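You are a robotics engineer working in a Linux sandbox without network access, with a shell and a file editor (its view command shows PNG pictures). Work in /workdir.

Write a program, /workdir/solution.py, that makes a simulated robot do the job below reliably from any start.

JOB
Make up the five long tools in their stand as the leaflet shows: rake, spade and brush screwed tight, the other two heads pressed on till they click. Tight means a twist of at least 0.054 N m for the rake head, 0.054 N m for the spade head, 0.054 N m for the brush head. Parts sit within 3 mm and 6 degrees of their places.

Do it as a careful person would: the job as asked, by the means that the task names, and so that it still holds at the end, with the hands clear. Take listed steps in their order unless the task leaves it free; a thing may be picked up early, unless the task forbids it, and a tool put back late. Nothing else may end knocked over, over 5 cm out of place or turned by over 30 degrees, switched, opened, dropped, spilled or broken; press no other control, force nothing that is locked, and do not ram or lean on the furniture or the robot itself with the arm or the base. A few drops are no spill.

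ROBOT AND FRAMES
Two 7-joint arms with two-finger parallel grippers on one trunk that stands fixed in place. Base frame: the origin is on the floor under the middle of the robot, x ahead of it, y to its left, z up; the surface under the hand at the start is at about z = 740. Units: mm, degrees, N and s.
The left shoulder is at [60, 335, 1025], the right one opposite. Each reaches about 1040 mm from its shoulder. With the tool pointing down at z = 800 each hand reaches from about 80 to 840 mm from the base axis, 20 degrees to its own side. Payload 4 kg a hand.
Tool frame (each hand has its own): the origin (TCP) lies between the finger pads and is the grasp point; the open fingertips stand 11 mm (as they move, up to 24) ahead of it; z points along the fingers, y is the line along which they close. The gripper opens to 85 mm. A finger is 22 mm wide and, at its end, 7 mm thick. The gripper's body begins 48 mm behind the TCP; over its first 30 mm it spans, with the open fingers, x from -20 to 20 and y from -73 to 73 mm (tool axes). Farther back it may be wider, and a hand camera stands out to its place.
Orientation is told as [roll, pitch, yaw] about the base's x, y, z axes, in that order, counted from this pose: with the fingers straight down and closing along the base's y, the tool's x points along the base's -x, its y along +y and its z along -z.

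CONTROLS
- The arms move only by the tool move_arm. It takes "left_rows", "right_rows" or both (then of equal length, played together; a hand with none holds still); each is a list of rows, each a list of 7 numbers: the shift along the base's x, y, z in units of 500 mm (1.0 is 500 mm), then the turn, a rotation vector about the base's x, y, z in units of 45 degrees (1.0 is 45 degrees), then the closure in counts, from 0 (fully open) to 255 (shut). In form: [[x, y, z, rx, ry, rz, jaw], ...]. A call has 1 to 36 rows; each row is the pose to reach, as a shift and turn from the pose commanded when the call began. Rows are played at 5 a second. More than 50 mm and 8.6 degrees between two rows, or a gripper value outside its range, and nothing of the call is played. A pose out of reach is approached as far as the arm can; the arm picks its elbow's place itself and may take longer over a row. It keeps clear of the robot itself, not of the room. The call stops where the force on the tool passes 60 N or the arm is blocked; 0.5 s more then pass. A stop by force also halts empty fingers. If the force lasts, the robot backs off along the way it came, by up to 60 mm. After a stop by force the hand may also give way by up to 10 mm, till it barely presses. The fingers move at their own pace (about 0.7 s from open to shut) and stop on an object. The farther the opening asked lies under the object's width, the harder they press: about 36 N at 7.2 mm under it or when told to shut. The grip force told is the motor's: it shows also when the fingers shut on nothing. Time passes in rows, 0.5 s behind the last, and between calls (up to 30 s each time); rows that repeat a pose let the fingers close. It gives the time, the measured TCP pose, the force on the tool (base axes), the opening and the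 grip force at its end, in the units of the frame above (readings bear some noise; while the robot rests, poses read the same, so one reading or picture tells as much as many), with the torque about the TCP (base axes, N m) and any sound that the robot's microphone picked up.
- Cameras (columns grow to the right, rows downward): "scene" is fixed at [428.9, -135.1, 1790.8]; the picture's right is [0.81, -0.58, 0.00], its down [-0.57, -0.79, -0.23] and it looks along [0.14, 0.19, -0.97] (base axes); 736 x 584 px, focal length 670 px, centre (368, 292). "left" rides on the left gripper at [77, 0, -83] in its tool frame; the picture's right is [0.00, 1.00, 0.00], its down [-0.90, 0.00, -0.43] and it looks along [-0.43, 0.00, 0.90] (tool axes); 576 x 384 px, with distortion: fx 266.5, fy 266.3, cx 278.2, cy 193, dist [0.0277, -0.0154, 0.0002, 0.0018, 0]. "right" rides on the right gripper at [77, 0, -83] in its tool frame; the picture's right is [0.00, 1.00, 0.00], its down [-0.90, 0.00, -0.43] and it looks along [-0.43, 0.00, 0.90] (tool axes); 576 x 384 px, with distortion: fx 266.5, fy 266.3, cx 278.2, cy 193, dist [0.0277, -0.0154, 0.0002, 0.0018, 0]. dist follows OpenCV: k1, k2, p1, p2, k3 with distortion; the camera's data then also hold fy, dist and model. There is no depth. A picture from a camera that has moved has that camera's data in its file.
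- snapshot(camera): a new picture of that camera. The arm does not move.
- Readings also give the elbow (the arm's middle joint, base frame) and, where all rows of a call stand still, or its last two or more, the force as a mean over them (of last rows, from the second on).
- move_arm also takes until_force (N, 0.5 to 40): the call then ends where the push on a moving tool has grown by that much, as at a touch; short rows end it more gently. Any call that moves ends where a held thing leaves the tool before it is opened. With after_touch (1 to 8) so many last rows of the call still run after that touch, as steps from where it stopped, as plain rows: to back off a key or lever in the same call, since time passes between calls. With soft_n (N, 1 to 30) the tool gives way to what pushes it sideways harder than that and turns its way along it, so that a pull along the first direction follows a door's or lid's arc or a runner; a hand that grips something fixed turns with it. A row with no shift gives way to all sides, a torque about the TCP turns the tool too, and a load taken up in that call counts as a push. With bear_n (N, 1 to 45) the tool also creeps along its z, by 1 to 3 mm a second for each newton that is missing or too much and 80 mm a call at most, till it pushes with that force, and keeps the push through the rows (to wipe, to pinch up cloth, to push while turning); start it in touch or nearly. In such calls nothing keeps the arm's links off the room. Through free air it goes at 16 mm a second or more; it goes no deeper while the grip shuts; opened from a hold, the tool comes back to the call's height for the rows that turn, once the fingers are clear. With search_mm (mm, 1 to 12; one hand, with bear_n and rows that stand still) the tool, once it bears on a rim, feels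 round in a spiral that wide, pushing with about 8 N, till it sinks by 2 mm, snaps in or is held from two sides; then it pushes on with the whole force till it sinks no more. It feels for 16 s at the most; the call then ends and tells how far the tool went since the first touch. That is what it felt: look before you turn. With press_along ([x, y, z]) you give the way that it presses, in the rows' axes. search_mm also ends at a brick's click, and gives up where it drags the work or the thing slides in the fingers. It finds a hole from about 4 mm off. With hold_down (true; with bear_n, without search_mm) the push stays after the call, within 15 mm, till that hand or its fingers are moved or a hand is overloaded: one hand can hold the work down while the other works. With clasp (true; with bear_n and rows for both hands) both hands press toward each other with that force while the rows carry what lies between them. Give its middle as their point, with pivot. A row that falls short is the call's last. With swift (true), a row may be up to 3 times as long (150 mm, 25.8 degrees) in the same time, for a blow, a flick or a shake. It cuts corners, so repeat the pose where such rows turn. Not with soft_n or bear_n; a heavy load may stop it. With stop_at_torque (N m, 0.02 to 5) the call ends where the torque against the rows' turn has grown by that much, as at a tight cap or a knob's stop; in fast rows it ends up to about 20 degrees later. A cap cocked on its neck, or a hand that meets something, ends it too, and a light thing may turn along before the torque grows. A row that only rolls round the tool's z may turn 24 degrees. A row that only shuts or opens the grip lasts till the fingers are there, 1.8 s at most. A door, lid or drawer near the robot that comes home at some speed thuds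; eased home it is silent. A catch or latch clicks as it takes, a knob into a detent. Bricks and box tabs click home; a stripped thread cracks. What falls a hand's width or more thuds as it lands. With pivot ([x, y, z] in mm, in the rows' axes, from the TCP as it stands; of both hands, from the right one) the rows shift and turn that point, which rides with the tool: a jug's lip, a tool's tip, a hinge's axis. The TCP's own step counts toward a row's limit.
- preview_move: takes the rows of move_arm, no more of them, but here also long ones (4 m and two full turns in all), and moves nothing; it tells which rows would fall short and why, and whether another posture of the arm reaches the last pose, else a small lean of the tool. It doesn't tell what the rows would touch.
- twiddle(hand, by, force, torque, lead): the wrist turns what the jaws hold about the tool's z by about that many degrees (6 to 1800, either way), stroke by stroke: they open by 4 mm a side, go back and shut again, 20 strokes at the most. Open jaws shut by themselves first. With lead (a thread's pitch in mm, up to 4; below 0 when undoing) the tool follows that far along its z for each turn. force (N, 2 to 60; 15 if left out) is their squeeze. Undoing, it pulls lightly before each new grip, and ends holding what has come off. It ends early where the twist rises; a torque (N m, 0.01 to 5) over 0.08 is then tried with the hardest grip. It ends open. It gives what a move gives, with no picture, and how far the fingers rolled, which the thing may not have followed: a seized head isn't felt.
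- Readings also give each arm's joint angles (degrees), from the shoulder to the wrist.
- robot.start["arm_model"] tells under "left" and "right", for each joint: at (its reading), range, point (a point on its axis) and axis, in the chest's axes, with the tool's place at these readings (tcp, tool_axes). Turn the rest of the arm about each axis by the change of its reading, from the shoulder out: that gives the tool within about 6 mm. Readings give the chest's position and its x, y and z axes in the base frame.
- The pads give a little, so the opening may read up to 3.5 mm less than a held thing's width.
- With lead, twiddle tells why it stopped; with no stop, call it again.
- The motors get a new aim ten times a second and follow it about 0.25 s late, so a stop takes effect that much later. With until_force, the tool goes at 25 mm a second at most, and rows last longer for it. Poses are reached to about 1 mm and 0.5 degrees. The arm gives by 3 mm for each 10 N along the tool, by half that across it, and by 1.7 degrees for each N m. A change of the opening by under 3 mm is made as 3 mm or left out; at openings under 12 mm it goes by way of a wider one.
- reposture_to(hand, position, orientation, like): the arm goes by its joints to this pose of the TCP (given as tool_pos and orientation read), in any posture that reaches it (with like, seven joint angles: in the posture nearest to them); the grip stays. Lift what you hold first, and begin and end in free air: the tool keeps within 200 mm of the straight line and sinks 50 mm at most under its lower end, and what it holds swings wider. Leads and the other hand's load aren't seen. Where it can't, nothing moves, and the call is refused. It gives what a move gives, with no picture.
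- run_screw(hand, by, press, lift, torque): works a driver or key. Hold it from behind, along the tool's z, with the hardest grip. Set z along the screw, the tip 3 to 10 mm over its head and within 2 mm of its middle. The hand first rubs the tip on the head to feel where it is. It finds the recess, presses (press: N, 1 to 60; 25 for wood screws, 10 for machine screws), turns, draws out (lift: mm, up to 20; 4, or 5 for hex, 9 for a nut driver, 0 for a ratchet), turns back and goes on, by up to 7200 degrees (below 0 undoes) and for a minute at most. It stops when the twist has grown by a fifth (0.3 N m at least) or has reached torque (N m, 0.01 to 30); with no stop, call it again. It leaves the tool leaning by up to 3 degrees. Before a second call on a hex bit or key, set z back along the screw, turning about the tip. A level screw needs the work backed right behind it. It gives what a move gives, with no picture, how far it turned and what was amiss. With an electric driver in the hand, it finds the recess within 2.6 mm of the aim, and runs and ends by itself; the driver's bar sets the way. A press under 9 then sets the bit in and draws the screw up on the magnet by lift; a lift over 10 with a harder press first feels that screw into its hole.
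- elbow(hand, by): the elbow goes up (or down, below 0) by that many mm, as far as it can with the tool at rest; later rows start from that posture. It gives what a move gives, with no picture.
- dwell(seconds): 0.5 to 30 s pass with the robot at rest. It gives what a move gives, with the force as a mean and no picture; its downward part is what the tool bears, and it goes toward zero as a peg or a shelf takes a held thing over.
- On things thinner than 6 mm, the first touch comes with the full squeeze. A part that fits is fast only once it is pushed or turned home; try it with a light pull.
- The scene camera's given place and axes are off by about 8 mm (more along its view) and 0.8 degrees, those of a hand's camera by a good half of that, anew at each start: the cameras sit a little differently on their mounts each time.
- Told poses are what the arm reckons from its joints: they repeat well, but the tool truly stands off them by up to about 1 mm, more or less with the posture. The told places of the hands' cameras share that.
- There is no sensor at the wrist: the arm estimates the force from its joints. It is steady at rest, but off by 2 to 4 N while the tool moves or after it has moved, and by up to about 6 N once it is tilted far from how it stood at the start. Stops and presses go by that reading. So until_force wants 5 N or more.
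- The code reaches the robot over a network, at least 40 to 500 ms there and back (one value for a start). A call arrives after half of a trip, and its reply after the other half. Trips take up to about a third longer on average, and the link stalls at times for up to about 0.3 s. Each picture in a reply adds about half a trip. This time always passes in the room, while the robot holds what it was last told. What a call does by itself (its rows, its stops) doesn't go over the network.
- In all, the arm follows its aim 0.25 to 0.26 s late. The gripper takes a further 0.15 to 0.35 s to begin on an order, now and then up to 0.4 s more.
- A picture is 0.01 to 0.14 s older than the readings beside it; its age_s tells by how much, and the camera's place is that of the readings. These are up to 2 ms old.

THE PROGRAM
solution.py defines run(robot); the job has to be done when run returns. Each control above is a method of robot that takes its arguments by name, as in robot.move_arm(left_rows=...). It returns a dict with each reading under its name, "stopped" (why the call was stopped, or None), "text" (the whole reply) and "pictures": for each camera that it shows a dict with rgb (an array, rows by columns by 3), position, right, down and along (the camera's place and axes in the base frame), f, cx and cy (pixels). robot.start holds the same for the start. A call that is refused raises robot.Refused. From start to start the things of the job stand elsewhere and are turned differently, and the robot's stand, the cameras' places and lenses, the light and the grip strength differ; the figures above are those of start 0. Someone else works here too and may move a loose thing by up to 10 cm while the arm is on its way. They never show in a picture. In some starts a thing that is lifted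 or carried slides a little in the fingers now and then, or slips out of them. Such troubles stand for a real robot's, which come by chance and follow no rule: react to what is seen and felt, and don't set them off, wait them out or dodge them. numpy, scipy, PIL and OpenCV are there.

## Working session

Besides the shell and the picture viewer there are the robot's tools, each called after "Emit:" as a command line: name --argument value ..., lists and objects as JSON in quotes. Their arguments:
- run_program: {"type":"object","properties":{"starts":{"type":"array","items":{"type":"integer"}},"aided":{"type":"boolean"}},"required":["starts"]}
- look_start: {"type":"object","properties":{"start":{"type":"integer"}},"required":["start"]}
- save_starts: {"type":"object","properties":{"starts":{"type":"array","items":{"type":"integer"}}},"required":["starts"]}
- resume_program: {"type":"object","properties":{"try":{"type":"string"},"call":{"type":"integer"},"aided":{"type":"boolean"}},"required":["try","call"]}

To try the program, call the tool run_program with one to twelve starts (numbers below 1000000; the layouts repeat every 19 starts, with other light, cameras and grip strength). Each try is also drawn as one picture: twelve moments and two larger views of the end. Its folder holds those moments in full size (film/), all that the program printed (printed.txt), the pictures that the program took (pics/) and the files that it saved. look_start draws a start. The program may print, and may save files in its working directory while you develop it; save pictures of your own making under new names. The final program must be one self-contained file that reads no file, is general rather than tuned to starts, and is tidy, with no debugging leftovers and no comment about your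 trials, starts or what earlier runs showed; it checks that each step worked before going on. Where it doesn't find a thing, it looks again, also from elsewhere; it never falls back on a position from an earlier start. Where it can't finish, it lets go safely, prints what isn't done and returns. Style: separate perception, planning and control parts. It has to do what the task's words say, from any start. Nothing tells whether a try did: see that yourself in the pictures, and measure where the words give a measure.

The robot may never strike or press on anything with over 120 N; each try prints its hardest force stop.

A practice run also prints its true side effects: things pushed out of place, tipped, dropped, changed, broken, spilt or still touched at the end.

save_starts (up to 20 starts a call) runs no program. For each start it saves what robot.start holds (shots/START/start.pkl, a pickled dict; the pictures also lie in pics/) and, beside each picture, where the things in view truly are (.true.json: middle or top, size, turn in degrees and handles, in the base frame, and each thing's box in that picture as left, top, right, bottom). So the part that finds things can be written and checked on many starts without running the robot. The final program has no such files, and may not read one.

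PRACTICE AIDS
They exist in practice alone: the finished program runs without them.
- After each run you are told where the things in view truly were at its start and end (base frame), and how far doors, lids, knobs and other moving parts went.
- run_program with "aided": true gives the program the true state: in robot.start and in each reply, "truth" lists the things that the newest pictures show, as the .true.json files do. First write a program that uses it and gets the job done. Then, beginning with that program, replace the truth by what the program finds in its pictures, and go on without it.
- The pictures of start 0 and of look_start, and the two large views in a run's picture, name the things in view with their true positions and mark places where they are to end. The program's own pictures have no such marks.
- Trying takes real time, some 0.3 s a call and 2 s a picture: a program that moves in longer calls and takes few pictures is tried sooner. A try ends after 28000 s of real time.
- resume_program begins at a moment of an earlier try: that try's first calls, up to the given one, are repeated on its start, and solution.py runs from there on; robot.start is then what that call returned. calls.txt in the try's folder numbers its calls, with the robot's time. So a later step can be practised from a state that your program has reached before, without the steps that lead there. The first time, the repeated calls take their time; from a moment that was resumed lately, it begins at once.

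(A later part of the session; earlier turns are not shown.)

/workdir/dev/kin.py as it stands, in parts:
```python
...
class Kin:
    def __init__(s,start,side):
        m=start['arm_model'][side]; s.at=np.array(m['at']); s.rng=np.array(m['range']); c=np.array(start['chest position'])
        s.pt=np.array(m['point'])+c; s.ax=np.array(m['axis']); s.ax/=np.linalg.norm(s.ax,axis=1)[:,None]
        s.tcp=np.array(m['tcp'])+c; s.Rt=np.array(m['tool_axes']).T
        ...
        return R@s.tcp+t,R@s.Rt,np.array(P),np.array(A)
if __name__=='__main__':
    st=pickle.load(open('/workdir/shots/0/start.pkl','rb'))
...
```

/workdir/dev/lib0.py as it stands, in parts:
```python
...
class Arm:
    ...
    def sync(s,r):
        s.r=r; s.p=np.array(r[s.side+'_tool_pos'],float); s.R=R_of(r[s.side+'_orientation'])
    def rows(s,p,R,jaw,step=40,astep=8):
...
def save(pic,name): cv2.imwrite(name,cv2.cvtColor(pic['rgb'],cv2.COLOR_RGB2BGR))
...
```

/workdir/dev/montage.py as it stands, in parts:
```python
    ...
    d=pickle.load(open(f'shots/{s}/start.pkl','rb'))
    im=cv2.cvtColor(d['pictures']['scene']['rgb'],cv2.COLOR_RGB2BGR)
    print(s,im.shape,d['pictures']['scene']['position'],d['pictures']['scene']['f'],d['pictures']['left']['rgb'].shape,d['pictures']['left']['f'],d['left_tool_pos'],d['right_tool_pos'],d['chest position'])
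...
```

View /workdir/dev/a.png

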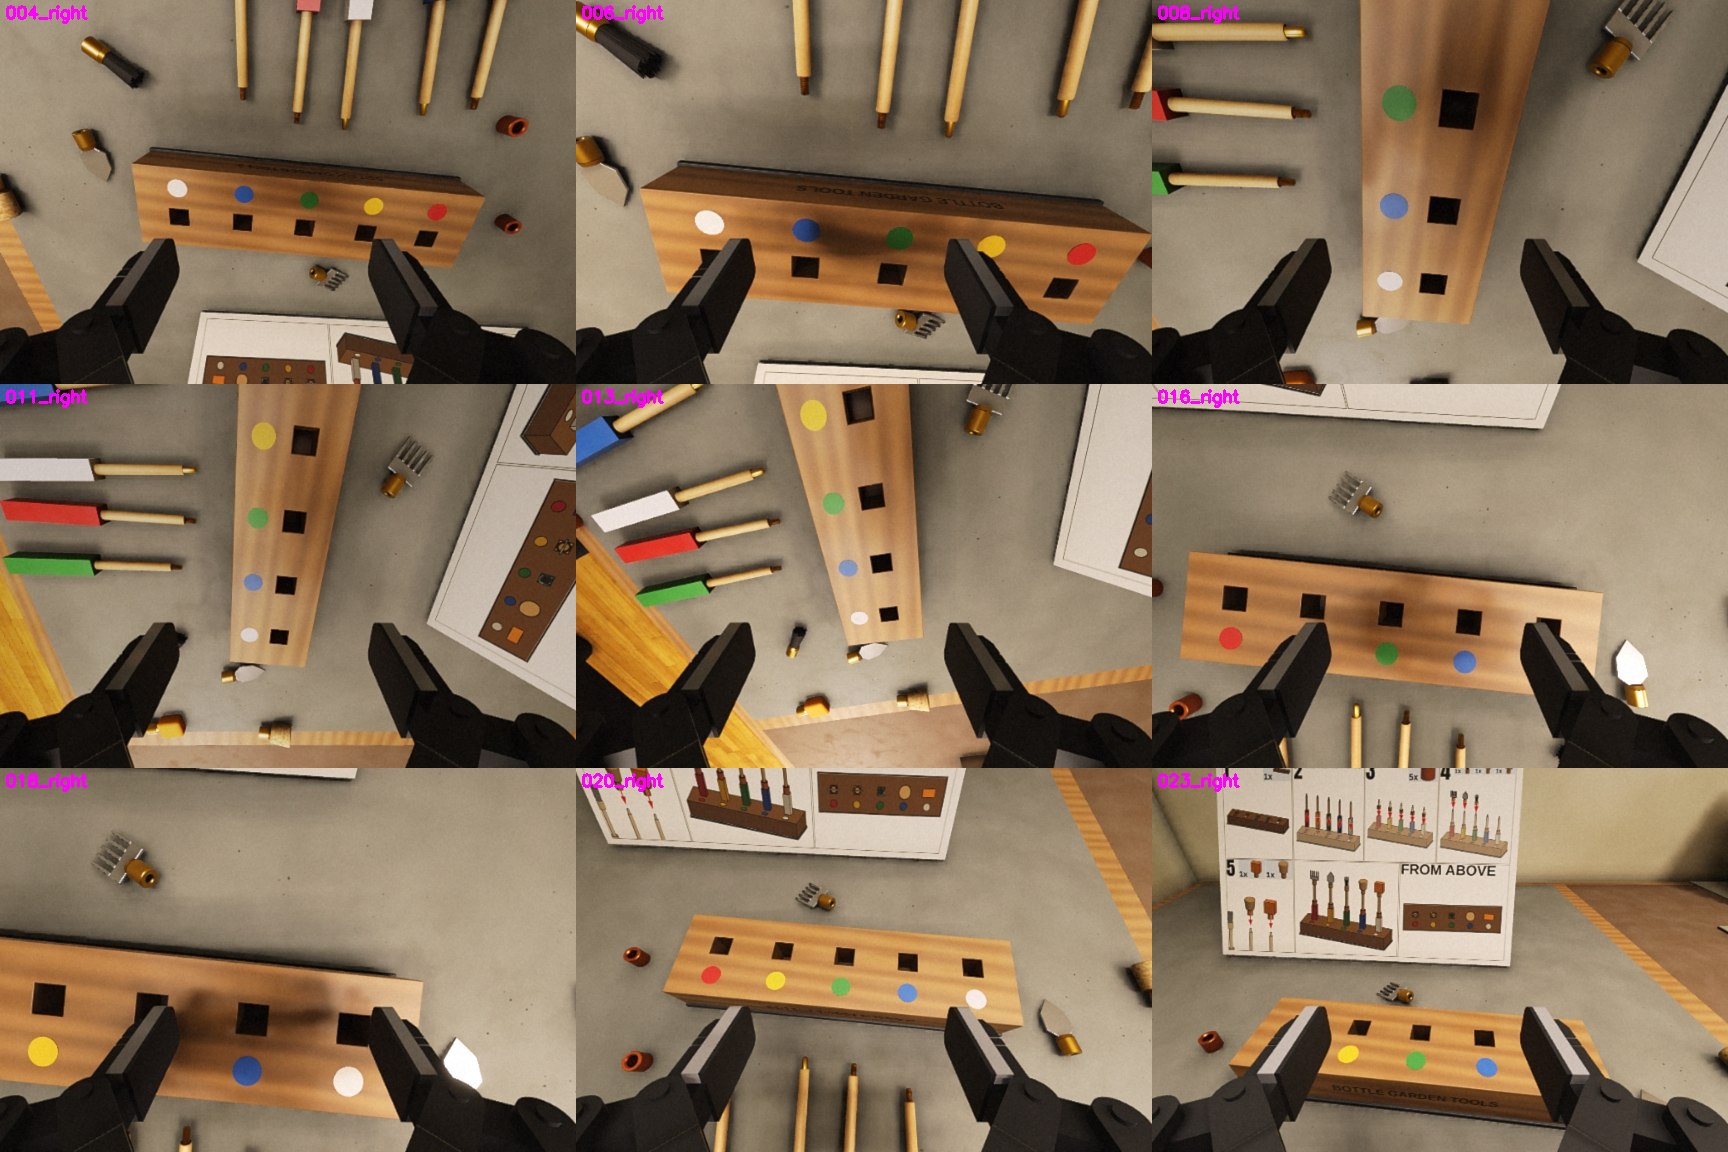

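View /workdir/dev/b.png

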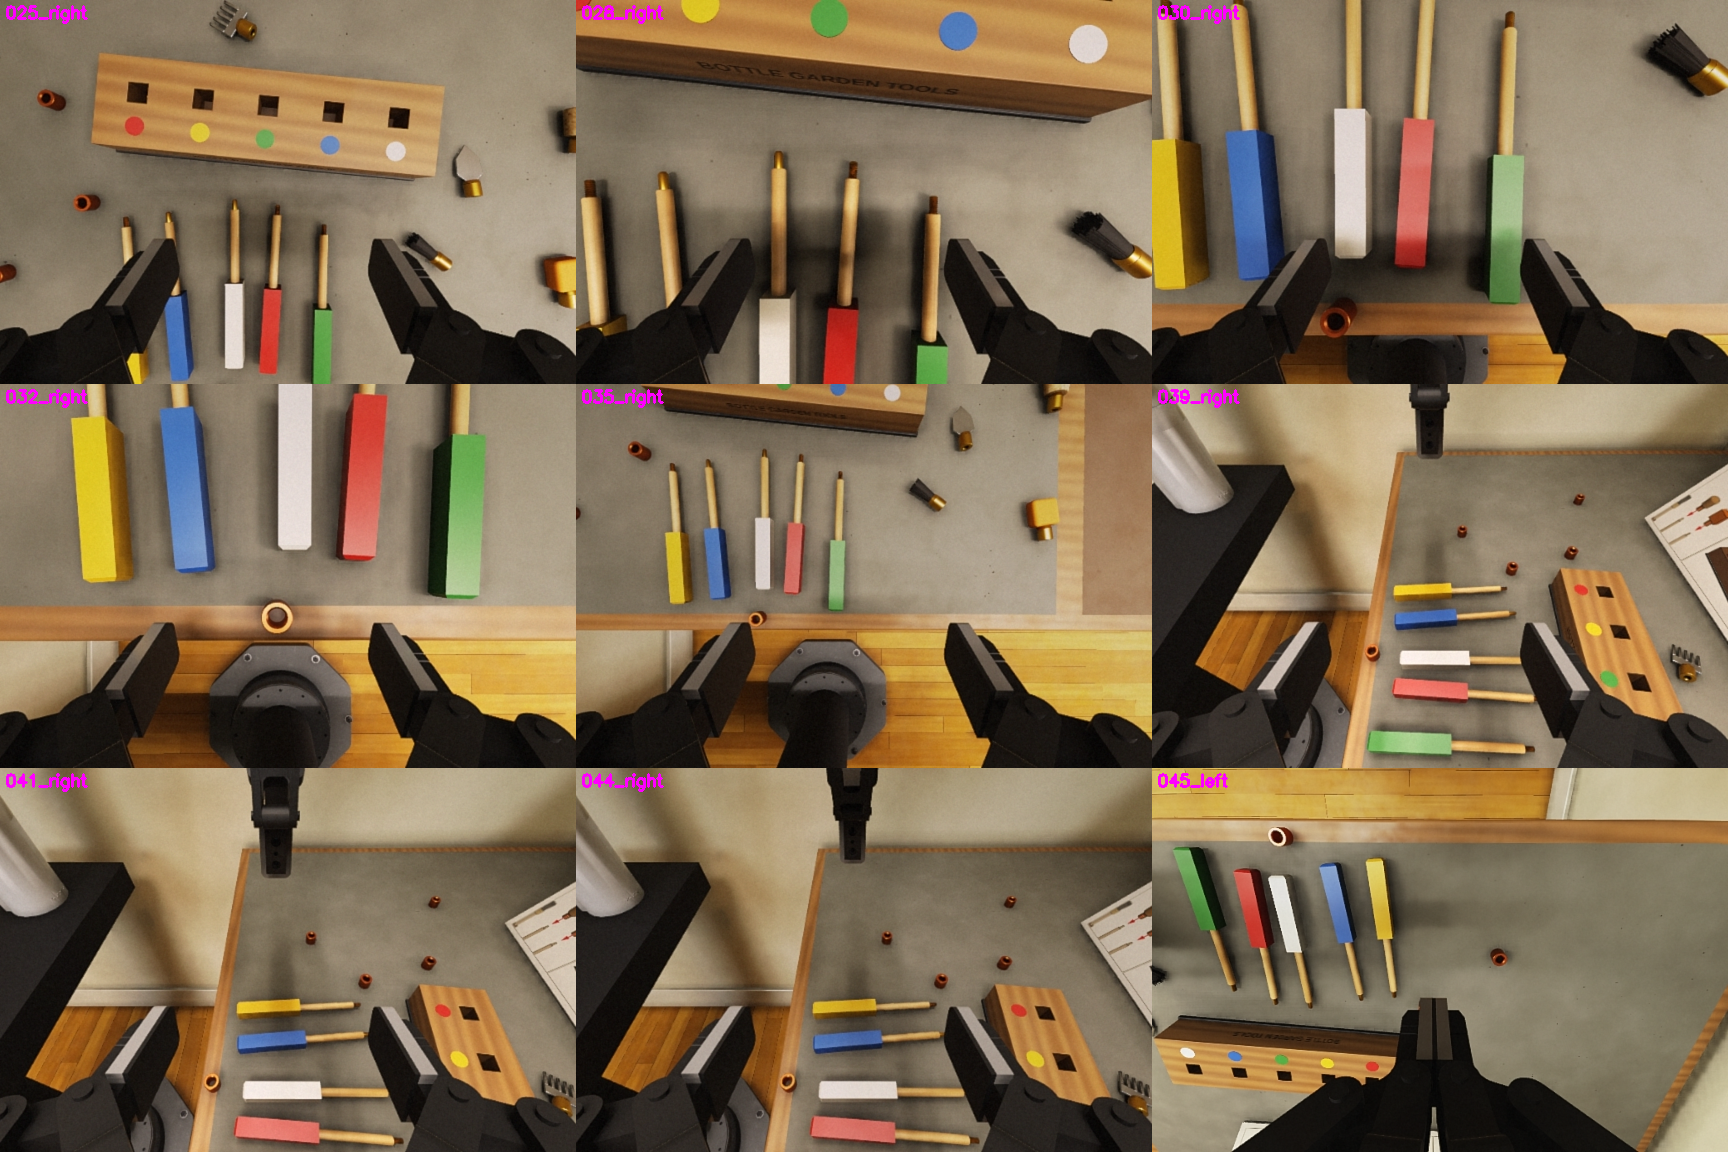

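View /workdir/dev/c.png

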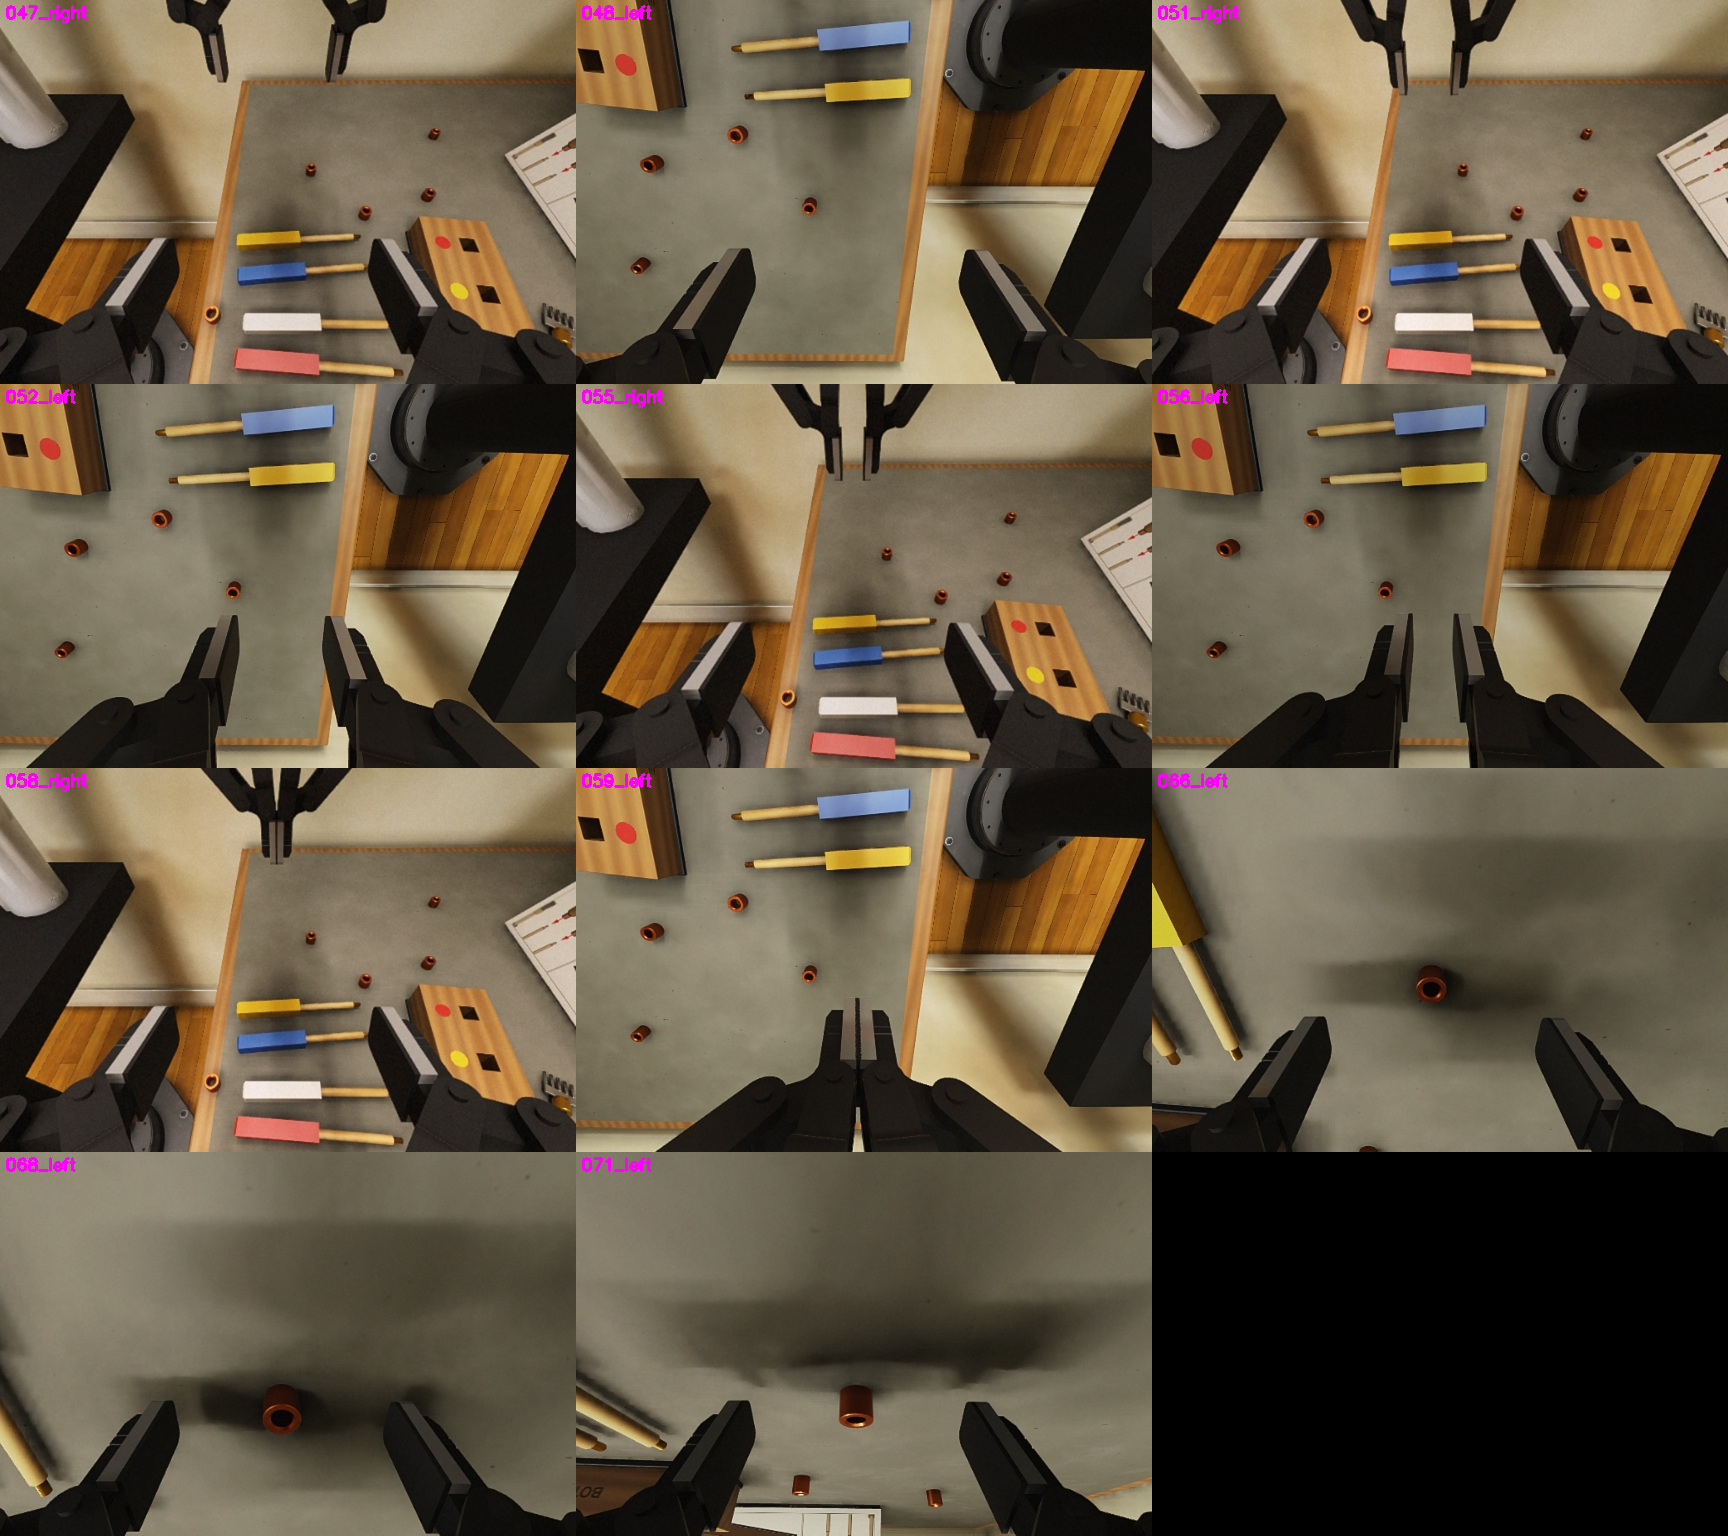

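```bash
cd /workdir; cat > dev/cam.py <<'E'
import numpy as np, cv2, pickle
from scipy.spatial.transform import Rotation as Rot
from scipy.optimize import least_squares
R0=np.diag([-1.,1,-1])
def R_of(rpy): return Rot.from_euler('xyz', rpy, degrees=True).as_matrix() @ R0
class Cam:
    def __init__(s,p,d=np.zeros(6)):
        s.p=p; s.rgb=p['rgb']
        R=np.array([p['right'],p['down'],p['along']]).T
        u,_,vt=np.linalg.svd(R);R=u@vt
        s.o=np.array(p['position'])+R@d[:3]; s.R=R@Rot.from_rotvec(np.radians(d[3:6])).as_matrix()
        s.fx=p['f'];s.fy=p.get('fy',p['f']);s.cx=p['cx'];s.cy=p['cy'];s.k=np.array(p.get('dist',np.zeros(5)))
        if len(d)>6: s.cx+=d[6];s.cy+=d[7];s.fx*=1+d[8]/100;s.fy*=1+d[8]/100
    def proj(s,P):
        q=(np.asarray(P,float)-s.o)@s.R; x=q[...,0]/q[...,2];y=q[...,1]/q[...,2]
        r2=x*x+y*y;k=s.k;g=1+k[0]*r2+k[1]*r2*r2+k[4]*r2**3
        return np.stack([s.fx*(x*g+2*k[2]*x*y+k[3]*(r2+2*x*x))+s.cx,s.fy*(y*g+k[2]*(r2+2*y*y)+2*k[3]*x*y)+s.cy],-1)
    def ray(s,uv):
        K=np.array([[s.fx,0,s.cx],[0,s.fy,s.cy],[0,0,1]])
        n=cv2.undistortPoints(np.array(uv,float).reshape(-1,1,2),K,s.k).reshape(-1,2)
        return (np.c_[n,np.ones(len(n))]@s.R.T).reshape(np.shape(uv)[:-1]+(3,))
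    def hit(s,uv,z):
        r=s.ray(uv);return s.o+r*((z-s.o[2])/r[...,2])[...,None]
    def patch(s,c,ex,ey,w,h,res):
        a=(np.arange(int(w/res)+1)*res-w/2);b=(np.arange(int(h/res)+1)*res-h/2)
        P=np.array(c,float)+a[None,:,None]*np.array(ex)+b[:,None,None]*np.array(ey)
        uv=s.proj(P).astype(np.float32)
        return cv2.remap(s.rgb,uv[...,0],uv[...,1],cv2.INTER_CUBIC)
def wr(name,im): cv2.imwrite(name,cv2.cvtColor(im,cv2.COLOR_RGB2BGR))
E
cat > dev/t1.py <<'E'
import sys;sys.path.insert(0,'/workdir/dev')
from cam import *
LOG=pickle.load(open('/workdir/runs/005_start0/log.pkl','rb'))
views=[r['pictures'][c] for t,c,r in LOG if t=='cal']
a=np.radians(-96);ex=np.array([np.cos(a),np.sin(a),0]);ey=np.array([-np.sin(a),np.cos(a),0]);c=np.array([697,-33,782.])
wr('/workdir/dev/a.png',np.vstack([Cam(v).patch(c,ex,-ey,320,100,0.4) for v in [views[i] for i in (0,5,7,9)]]))
for t,cn,r in LOG[1:]:
    p=r['pictures'][cn];R=R_of(r[cn+'_orientation']);C=Cam(p)
    print(cn,(R.T@(C.o-r[cn+'_tool_pos'])).round(1),(R.T@C.R[:,2]).round(4),p['age_s'])
E
python3 dev/t1.py
```

```text
Traceback (most recent call last):
  File "/workdir/dev/t1.py", line 8, in <module>
    p=r['pictures'][cn];R=R_of(r[cn+'_orientation']);C=Cam(p)
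                               ~^^^^^^^^^^^^^^^^^^^
KeyError: 'right_orientation'
```

View /workdir/dev/a.png

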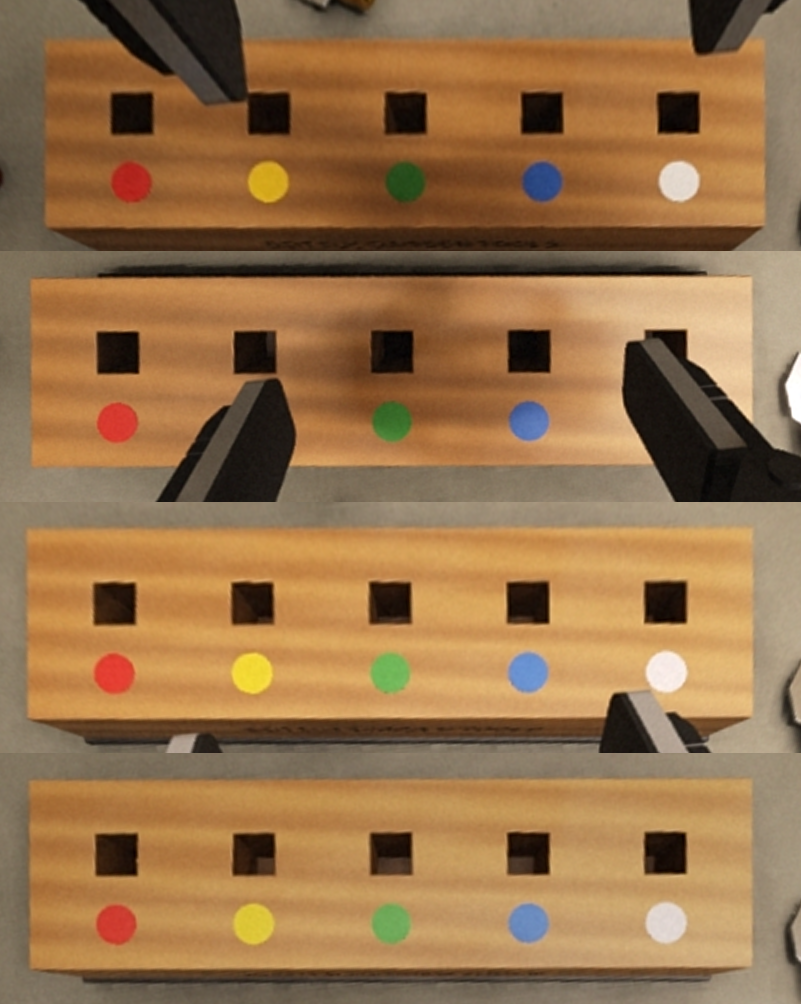

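```bash
cd /workdir; cat > dev/t2.py <<'E'
import sys;sys.path.insert(0,'/workdir/dev')
from cam import *
from scipy import ndimage as ni
LOG=pickle.load(open('/workdir/runs/005_start0/log.pkl','rb'))
print(LOG[1][2].keys())
views=[r['pictures'][c] for t,c,r in LOG if t=='cal']
def frame(x):
    a=np.radians(x[2]);return np.array([x[0],x[1],x[3]]),np.array([np.cos(a),np.sin(a),0]),np.array([-np.sin(a),np.cos(a),0])
# features by contour in the rectified patch
def feats(C,x):
    c,ex,ey=frame(x);res=.25;out=[]
    for k in range(5):
        for kind,yy in (('h',8),('d',-20)):
            ctr=c+ex*(k-2)*55+ey*yy
            uv=C.proj(ctr)
            if not(15<uv[0]<560 and 15<uv[1]<370):continue
            im=C.patch(ctr,ex,ey,27,27,res).astype(float)
            n=im.shape[0]
            ring=np.r_[im[0],im[-1],im[:,0],im[:,-1]]
            if np.percentile(ring.sum(1),3)<0.5*np.median(ring.sum(1)):continue
            bg=np.median(ring,0);fg=np.median(im[n//2-10:n//2+10,n//2-10:n//2+10].reshape(-1,3),0)
            d=fg-bg;t=((im-bg)@d)/(d@d)
            m=t>.5;lab,_=ni.label(m);l=lab[n//2,n//2]
            if l==0:continue
            m=ni.binary_fill_holes(lab==l);cy,cx=ni.center_of_mass(m);A=m.sum()*res*res
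            if not (180<A<320):continue
            out.append((k,kind,C.proj(ctr+ex*(cx*res-13.5)+ey*(cy*res-13.5)),A))
    return out
x=np.array([697,-33,-96,782.]);d=np.zeros(6);g=np.array([55,-20,0.])
for it in range(3):
    F=[feats(Cam(v,d),x) for v in views]
    def res(z):
        c,ex,ey=frame(z[:4]);r=[]
        for v,f in zip(views,F):
            C=Cam(v,z[7:])
            for k,kind,uv,A in f:
                r+=list(C.proj(c+ex*(k-2)*z[4]+ey*(8 if kind=='h' else z[5])+[0,0,0 if kind=='h' else z[6]])-uv)
        return np.array(r)
    s=least_squares(res,np.r_[x,g,d],loss='soft_l1',f_scale=.3);x=s.x[:4];g=s.x[4:7];d=s.x[7:]
    print(s.x.round(2),np.std(s.fun),[len(f) for f in F])
i=0
for f in F:
    r=s.fun[i:i+2*len(f)].reshape(-1,2);i+=2*len(f);print(r.mean(0).round(2),r.std(0).round(2))
print('hole',np.sqrt(np.median([A for f in F for k,kind,uv,A in f if kind=='h'])),'dot',2*np.sqrt(np.median([A for f in F for k,kind,uv,A in f if kind=='d'])/np.pi))
np.save('/workdir/dev/d0r.npy',d)
s2=least_squares(res,np.r_[s.x,0,0,0],loss='soft_l1',f_scale=.3);print(s2.x.round(2),np.std(s2.fun))
E
python3 dev/t2.py
```

```text
dict_keys(['stopped', 'text', 'taken', 'truth', 'pictures'])
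[ 6.9699e+02 -3.2060e+01 -9.5850e+01  7.8102e+02  5.5060e+01 -1.9970e+01
  6.1000e-01  2.3900e+00  1.0400e+00  1.8000e-01 -3.0000e-01  4.0000e-02
  2.0000e-02] 0.31928127881142765 [9, 5, 6, 8, 7, 6, 4, 10, 6, 10]
[ 6.9699e+02 -3.2060e+01 -9.5870e+01  7.8096e+02  5.5090e+01 -1.9980e+01
  6.4000e-01  2.3800e+00  1.0500e+00  2.3000e-01 -3.0000e-01  4.0000e-02
  3.0000e-02] 0.4078105720020403 [9, 6, 6, 8, 6, 6, 5, 10, 6, 10]
[ 6.9699e+02 -3.2060e+01 -9.5870e+01  7.8096e+02  5.5090e+01 -1.9980e+01
  6.5000e-01  2.3800e+00  1.0500e+00  2.3000e-01 -3.0000e-01  4.0000e-02
  3.0000e-02] 0.4074581541681137 [9, 6, 6, 8, 6, 6, 5, 10, 6, 10]
[-0.22  0.06] [0.15 0.16]
[ 0.57 -0.11] [1.42 0.54]
[-0.13 -0.04] [0.17 0.16]
[ 0.02 -0.26] [0.11 0.25]
[0.13 0.01] [0.04 0.21]
[-0.27  0.19] [0.14 0.27]
[-0.16 -0.16] [0.34 0.19]
[0.43 0.11] [0.1  0.06]
[ 0.09 -0.16] [0.1  0.06]
[-0.01  0.11] [0.18 0.12]
hole 16.697679479496546 dot 16.022388186760026
[ 6.9702e+02 -3.2060e+01 -9.5870e+01  7.8094e+02  5.5100e+01 -1.9970e+01
  6.0000e-01  2.1800e+00  9.1000e-01  1.7000e-01  6.0000e-02 -3.0000e-02
  4.0000e-02 -6.4000e-01 -1.9300e+00  2.0000e-02] 0.38674061136457594
```

```bash
cd /workdir; cat > dev/t3.py <<'E'
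import sys,json;sys.path.insert(0,'/workdir/dev')
from cam import *
LOG=pickle.load(open('/workdir/runs/005_start0/log.pkl','rb'))
d=np.load('/workdir/dev/d0r.npy')
def load(run,n):
    p=json.load(open(f'/workdir/runs/{run}/pics/{n}.json'));p['rgb']=cv2.cvtColor(cv2.imread(f'/workdir/runs/{run}/pics/{n}.png'),cv2.COLOR_BGR2RGB);return Cam(p,d)
def grid(C,c,ang,w,h,res=.1,tilt=0):
    a=np.radians(ang);t=np.radians(tilt);ex=np.array([np.cos(a)*np.cos(t),np.sin(a)*np.cos(t),np.sin(t)]);ey=np.array([np.sin(a),-np.cos(a),0])
    im=C.patch(c,ex,ey,w,h,res).copy();im=(255*(im/255.)**.7).astype(np.uint8)
    for k in range(-int(w/2),int(w/2)+1):
        u=int(round((k+w/2)/res));cv2.line(im,(u,0),(u,14 if k%5==0 else 6),(0,255,255),1)
        if k%5==0:
            cv2.putText(im,str(k),(u-8,28),0,.4,(0,255,255));im[::8,u]=(0,255,255)
    for k in range(-int(h/2),int(h/2)+1):
        u=int(round((k+h/2)/res));cv2.line(im,(0,u),(14 if k%5==0 else 6,u),(0,255,255),1)
        if k%5==0: im[u,::8]=(0,255,255)
    return im
if __name__=='__main__':
    A=[grid(load('005_start0','028_right'),[545+65,1,747],0,40,20,.05),grid(load('005_start0','028_right'),[540+65,-36-4.5,747],-4,40,20,.05)]
    B=[grid(load('005_start0','032_right'),[545-65,1,755],0,40,20,.05),grid(load('005_start0','030_right'),[545,1,755],0,40,20,.05)]
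    wr('/workdir/dev/a.png',np.vstack([np.hstack(A),np.hstack(B)]))
    A=[grid(load('004_start0','028_right'),[652,-227,744],4,64,36,tilt=-9),grid(load('004_start0','031_right'),[572,-187,746],57,64,36)]
    B=[grid(load('004_start0','035_right'),[544,-317,747],8,64,36),grid(load('005_start0','018_right'),[797,0,744],56,64,36,tilt=-11)]
    wr('/workdir/dev/b.png',np.vstack([np.hstack(A),np.hstack(B)]))
E
python3 dev/t3.py
```

```text
(no output)
```

View /workdir/dev/a.png

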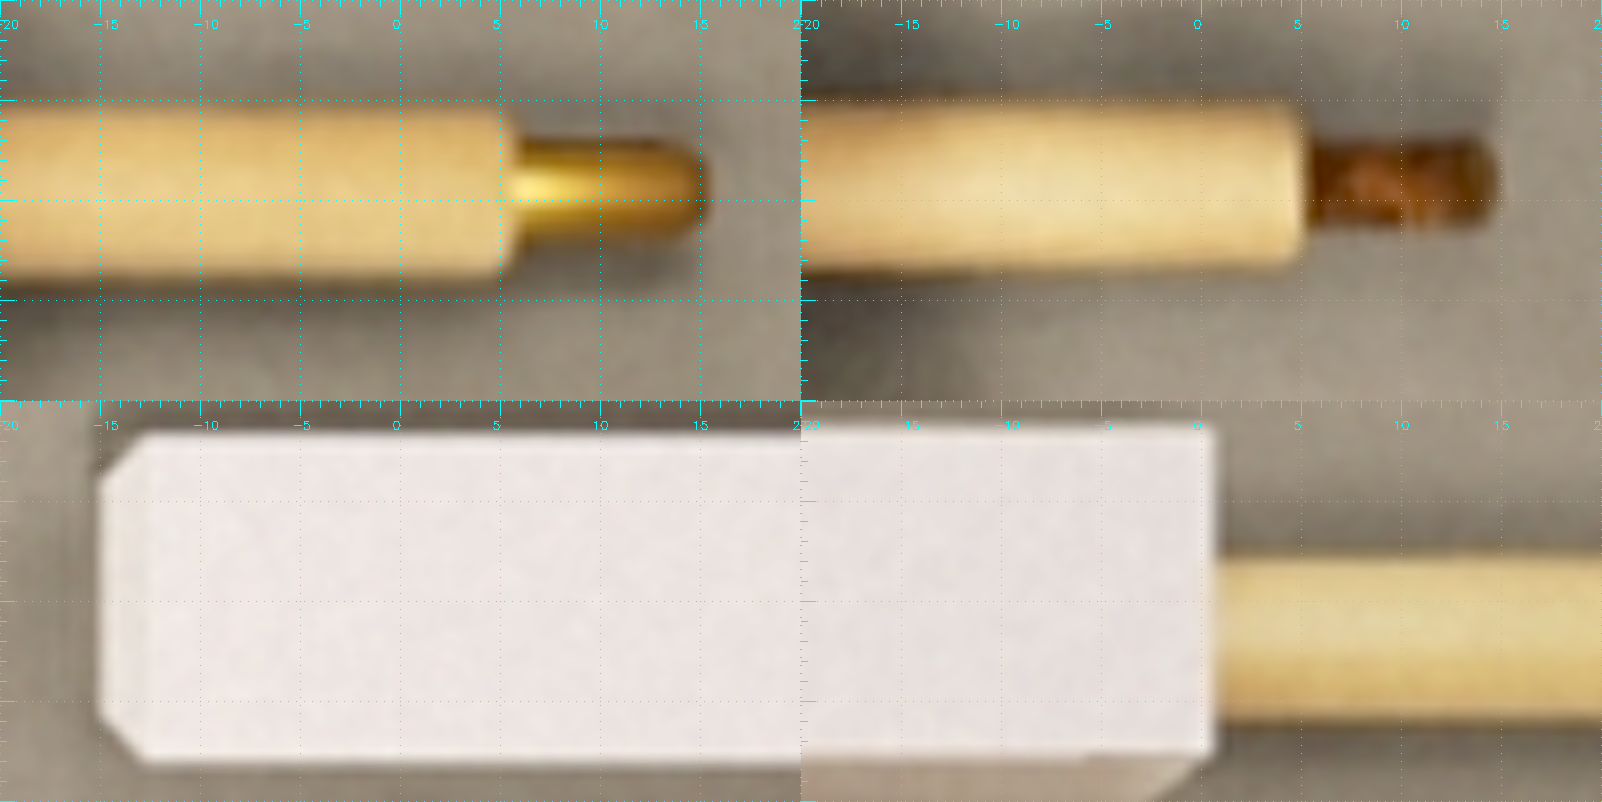

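View /workdir/dev/b.png

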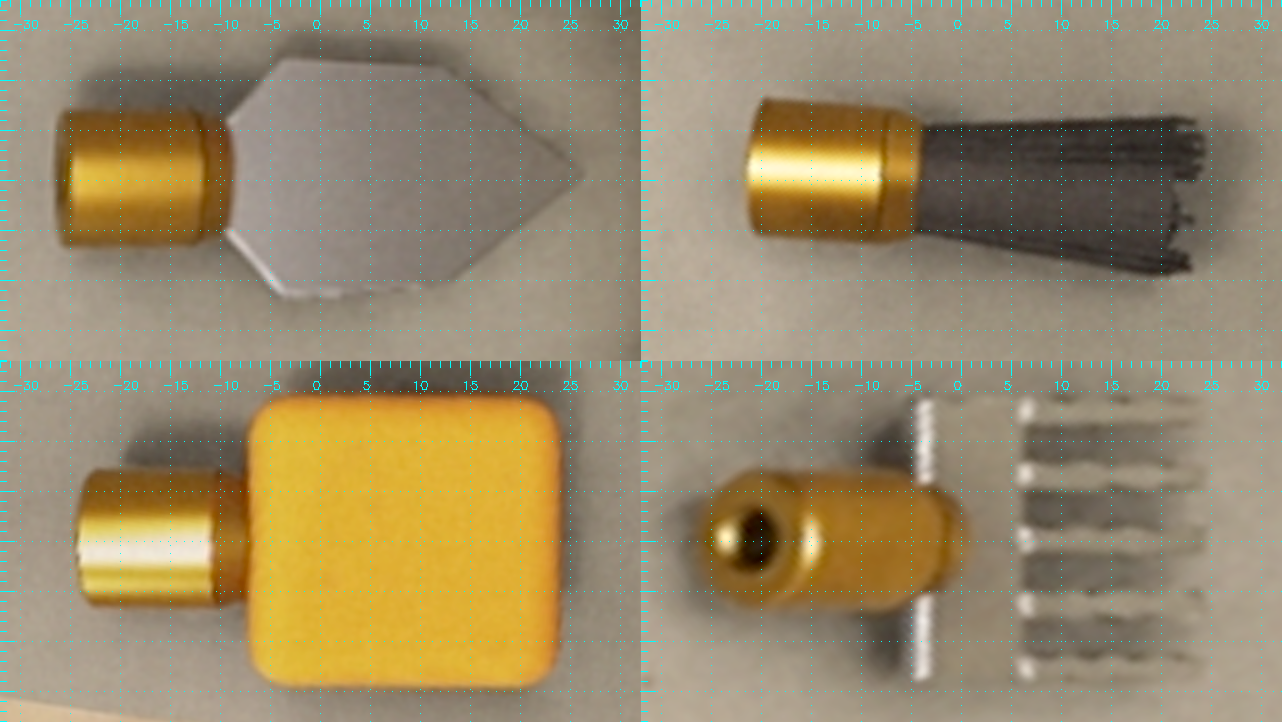

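```bash
cd /workdir; cat > dev/lib1.py <<'E'
import numpy as np, cv2, pickle
from scipy.spatial.transform import Rotation as Rot
R0 = np.diag([-1.0, 1.0, -1.0])
def R_of(rpy): return Rot.from_euler('xyz', rpy, degrees=True).as_matrix() @ R0
def rpy_of(R): return Rot.from_matrix(R @ R0).as_euler('xyz', degrees=True)
def rot(ax,deg): return Rot.from_rotvec(np.radians(deg)*np.array(ax,float)/np.linalg.norm(ax)).as_matrix()
Z=np.array([0,0,1.])
def jaw_of(w): return float(np.interp(w,[0,17.9,38,85],[253,200,140,0]))
def brief(r,side):
    extra=[l for l in r['text'].split('\n') if not l.startswith(('time_s','left_','right_','chest','left joints','right joints'))]
    return '%s p=%s o=%s F=%s T=%s w=%s g=%s q=%s %s'%(r['time_s'],r[side+'_tool_pos'],r[side+'_orientation'],r[side+'_wrist_force'],r[side+'_torque'],r[side+'_gripper_width'],r[side+'_grasp_force'],np.round(r[side+'_joint angles']).astype(int).tolist(),extra or '')
class Arm:
    def __init__(s, robot, side):
        s.robot=robot; s.side=side; s.jaw=0; s.sync(robot.start); s.verbose=True
    def sync(s,r):
        s.r=r; s.p=np.array(r[s.side+'_tool_pos'],float); s.R=R_of(r[s.side+'_orientation'])
    def meas(s): return np.array(s.r[s.side+'_tool_pos'],float),R_of(s.r[s.side+'_orientation'])
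    def rows(s,p,R,jaw,step=40,astep=8):
        d=np.array(p,float)-s.p; rv=Rot.from_matrix(R@s.R.T).as_rotvec(degrees=True)
        n=max(1,int(np.ceil(max(np.linalg.norm(d)/step,np.linalg.norm(rv)/astep))))
        return [list(d*k/n/500)+list(rv*k/n/45)+[jaw] for k in range(1,n+1)]
    def move(s,p=None,R=None,jaw=None,step=40,astep=8,hold=0,tag='',**kw):
        p=s.p if p is None else np.array(p,float); R=s.R if R is None else R
        if jaw is not None: s.jaw=jaw
        rows=s.rows(p,R,s.jaw,step,astep); rows+= [rows[-1]]*hold
        r=s.robot.move_arm(**{s.side+'_rows':rows},**kw)
        s.r=r
        if s.verbose: print(tag,np.round(p,1),brief(r,s.side))
        if r['stopped'] or kw or np.linalg.norm(s.meas()[0]-p)>5: s.sync(r)
        else: s.p=p; s.R=R
        return r
    def fine(s,p,R,n=2):
        for i in range(n):
            pm,Rm=s.meas()
            s.move(s.p+p-pm,R@Rm.T@s.R,hold=1,tag=' fine')
    def repost(s,p,R,like=None):
        kw={} if like is None else {'like':list(map(float,like))}
        r=s.robot.reposture_to(hand=s.side,position=list(map(float,p)),orientation=list(map(float,rpy_of(R))),**kw)
        s.sync(r); print('repost',brief(r,s.side)); return r
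    def call(s,name,**kw):
        r=getattr(s.robot,name)(hand=s.side,**kw); s.sync(r); print(name,brief(r,s.side)); return r
def things(r,name): return [t for t in r['truth'] if t['name'].startswith(name)]
def show(robot,cam,*names):
    r=robot.snapshot(camera=cam)
    for n in names:
        for t in things(r,n): print('    truth',t['name'],t['centre'],t['yaw'],t['tilt'],t['foot_top_z'])
    return r
def dirv(deg): return np.array([np.cos(np.radians(deg)),np.sin(np.radians(deg)),0])
E
cat dev/lib1.py > solution.py; cat >> solution.py <<'E'
def run(robot):
    L=Arm(robot,'left'); A=Arm(robot,'right')
    L.move([400,420,1050])
    sc=np.array([697,-32.06,781]);sy=-95.87;ex=dirv(sy);ey=dirv(sy+90)
    A.move([520,-100,950],R_of([0,0,-90])); A.move(R=R_of([0,0,-175]))
    for col,k in (('red',0),('yellow',1),('green',2),('blue',3),('white',4)):
        t=things(robot.start,col)[0]; ax=dirv(t['yaw']+90); c=np.array(t['centre'])+[0,0.7,-1]
        lean=12
        R=R_of([0,-lean,t['yaw']+90+180])
        g=c-ax*14
        p=g-R[:,2]*15.5
        A.move(p+[0,0,50],R,jaw=jaw_of(25),tag=col)
        A.move(p,step=20,hold=1)
        A.move(jaw=255)
        pm,Rm=A.meas(); butt=Rm.T@(c-ax*80-pm); 
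        show(robot,'right',col)
        A.move(p+[0,0,60],step=20)
        Rf=R_of([0,90-lean,sy+90+180])
        h=sc+ex*(k-2)*55+ey*8
        pf=h-Rf@butt
        A.move([520,pf[1],900],Rf)
        A.move(pf+[-50,0,15])
        A.move(pf+[0,0,5],step=20)
        A.fine(pf+[0,0,4],Rf)
        show(robot,'right',col)
        A.move(A.p+[0,0,-45],step=3,until_force=8,tag='insert')
        show(robot,'right',col)
        A.move(jaw=jaw_of(30))
        A.move(A.p-ey*70+[0,0,15],step=20)
        show(robot,'right',col,'tool stand')
        A.move([520,pf[1],930])
        A.move([500,pf[1],900],R_of([0,0,180]))
E
```

```text
(no output)
```

Emit:
run_program --starts '[0]' --aided true

```text
start 0: the program ran to its end; ended at 144 s after 93 calls; force stops 0; side effects: none; picture: runs/006_start0/film.png
truly, at the start (base frame, mm): tool stand middle [697.0, -33.0, 761.0], turned -96.0 degrees; red tool handle middle [540.0, -37.0, 748.0], turned -94.0 degrees; ferrule middle [721.0, 176.0, 747.0], turned -27.0 degrees; yellow tool handle middle [529.0, 101.0, 748.0], turned -86.0 degrees; ferrule middle [782.0, 318.0, 747.0], turned -53.0 degrees; green tool handle middle [520.0, -84.0, 748.0], turned -92.0 degrees; ferrule middle [431.0, 9.0, 747.0], turned -123.0 degrees; blue tool handle middle [533.0, 58.0, 748.0], turned -85.0 degrees; ferrule middle [622.0, 143.0, 747.0], turned -64.0 degrees; white tool handle middle [545.0, 0.0, 748.0], turned -90.0 degrees; ferrule middle [553.0, 227.0, 747.0], turned 42.0 degrees; rake head middle [797.0, -1.0, 745.0], turned 146.0 degrees; spade head middle [652.0, -228.0, 745.0], turned 94.0 degrees; brush head middle [572.0, -188.0, 747.0], turned 147.0 degrees; tamper head middle [689.0, -328.0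, 751.0], turned 179.0 degrees; wiper head middle [544.0, -318.0, 748.0], turned 98.0 degrees
truly, at the end (base frame, mm): tool stand middle [697.0, -33.0, 761.0], turned -96.0 degrees; red tool handle middle [716.0, 76.0, 830.0], turned -96.0 degrees; ferrule middle [721.0, 176.0, 747.0], turned -27.0 degrees; yellow tool handle middle [710.0, 21.0, 830.0], turned -96.0 degrees; ferrule middle [782.0, 318.0, 747.0], turned -53.0 degrees; green tool handle middle [615.0, -29.0, 772.0], turned -92.0 degrees; ferrule middle [431.0, 9.0, 747.0], turned -123.0 degrees; blue tool handle middle [699.0, -89.0, 830.0], turned -96.0 degrees; ferrule middle [622.0, 143.0, 747.0], turned -64.0 degrees; white tool handle middle [565.0, 70.0, 748.0], turned -84.0 degrees; ferrule middle [553.0, 227.0, 747.0], turned 42.0 degrees; rake head middle [797.0, -1.0, 745.0], turned 146.0 degrees; spade head middle [652.0, -228.0, 745.0], turned 94.0 degrees; brush head middle [572.0, -188.0, 747.0], turned 147.0 degrees; tamper head middle [689.0, -328.0, 751.0], turned 179.0 degrees; wiper head middle [544.0, -318.0, 748.0], turned 98.0 degrees
=[-0.1, -12.3, -180.0] F=[-3.0, 0.6, 6.1] T=[-0.3, -0.52, 0.07] w=25.5 g=0.0 q=[11, 72, -55, 60, 44, 78, -57] 
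 [5.342e+02 7.000e-01 7.622e+02] 119.9 p=[535.3, 1.7, 765.6] o=[-0.1, -11.9, -179.9] F=[0.0, 3.1, 5.3] T=[-0.48, -0.18, 0.13] w=0.0 g=25.5 q=[11, 72, -55, 60, 44, 78, -57] 
    truth white tool handle [565.0, 70.0, 748.0] -84.0 90 [740.0, 756.0]
 [5.342e+02 7.000e-01 8.222e+02] 122.3 p=[534.4, 1.1, 821.9] o=[-0.1, -12.1, -180.0] F=[0.3, 2.7, 0.7] T=[-0.42, 0.01, 0.11] w=0.0 g=25.5 q=[12, 67, -56, 58, 41, 83, -56] 
 [ 520.  -139.5  900. ] 125.9 p=[519.7, -138.0, 900.1] o=[-2.2, 77.4, 172.5] F=[1.1, 2.8, -0.1] T=[0.1, 0.23, -0.35] w=0.0 g=25.8 q=[30, 61, -33, 138, 124, 108, -175] 
 [ 625.4 -139.5  866.3] 127.2 p=[625.9, -137.9, 866.2] o=[-1.0, 77.6, 173.3] F=[-0.8, 0.7, -0.2] T=[0.11, 0.04, 0.02] w=0.0 g=25.6 q=[21, 63, -26, 123, 140, 95, -165] 
 [ 675.4 -139.5  856.3] 129.3 p=[674.9, -138.0, 856.5] o=[-1.0, 77.6, 173.3] F=[-0.1, 1.2, 0.6] T=[0.15, 0.1, -0.06] w=0.0 g=25.6 q=[18, 64, -24, 116, 143, 88, -161] 
 fine [ 675.9 -141.   855.2] 130.4 p=[675.8, -139.4, 855.8] o=[0.2, 78.1, 174.5] F=[1.5, 1.8, 0.2] T=[0.14, 0.09, -0.1] w=0.0 g=25.4 q=[18, 64, -24, 116, 144, 89, -161] 
 fine [ 675.6 -141.   854.7] 131.5 p=[675.2, -139.2, 855.0] o=[0.1, 78.1, 173.9] F=[0.2, 2.7, -1.2] T=[0.11, -0.09, -0.41] w=0.0 g=25.9 q=[18, 64, -24, 115, 143, 89, -161] 
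    truth white tool handle [565.0, 70.0, 748.0] -84.0 90 [740.0, 756.0]
insert [ 675.6 -141.   809.7] 135.6 p=[675.1, -140.1, 809.9] o=[0.2, 78.1, 174.0] F=[0.8, 1.7, 0.5] T=[0.06, 0.19, -0.13] w=0.0 g=25.6 q=[19, 71, -22, 113, 145, 92, -164] 
    truth white tool handle [565.0, 70.0, 748.0] -84.0 90 [740.0, 756.0]
 [ 675.1 -140.1  809.9] 137.4 p=[675.1, -140.0, 810.1] o=[0.2, 78.1, 174.0] F=[0.9, 1.6, 0.6] T=[0.07, 0.2, -0.12] w=29.9 g=0.0 q=[19, 71, -22, 113, 145, 92, -164] 
 [ 605.5 -132.9  824.9] 139.7 p=[606.1, -132.2, 824.5] o=[-0.2, 78.0, 173.8] F=[1.1, 1.3, 0.7] T=[0.19, 0.12, -0.14] w=29.9 g=0.1 q=[23, 70, -26, 122, 139, 102, -168] 
    truth white tool handle [565.0, 70.0, 748.0] -84.0 90 [740.0, 756.0]
    truth tool stand [697.0, -33.0, 761.0] -96.0 0 [740.0, 782.0]
 [ 520.  -139.5  930. ] 141.5 p=[520.3, -139.8, 929.5] o=[-0.2, 77.9, 173.9] F=[1.4, 1.3, -1.0] T=[0.13, 0.1, -0.21] w=29.9 g=0.0 q=[28, 56, -37, 138, 122, 107, -171] 
 [ 500.  -139.5  900. ] 144.3 p=[500.9, -139.7, 899.7] o=[-0.4, -0.3, 180.0] F=[-1.4, 1.3, 0.5] T=[-0.24, -0.12, 0.05] w=29.9 g=0.1 q=[-15, 56, -76, 91, 55, 78, -68]
```

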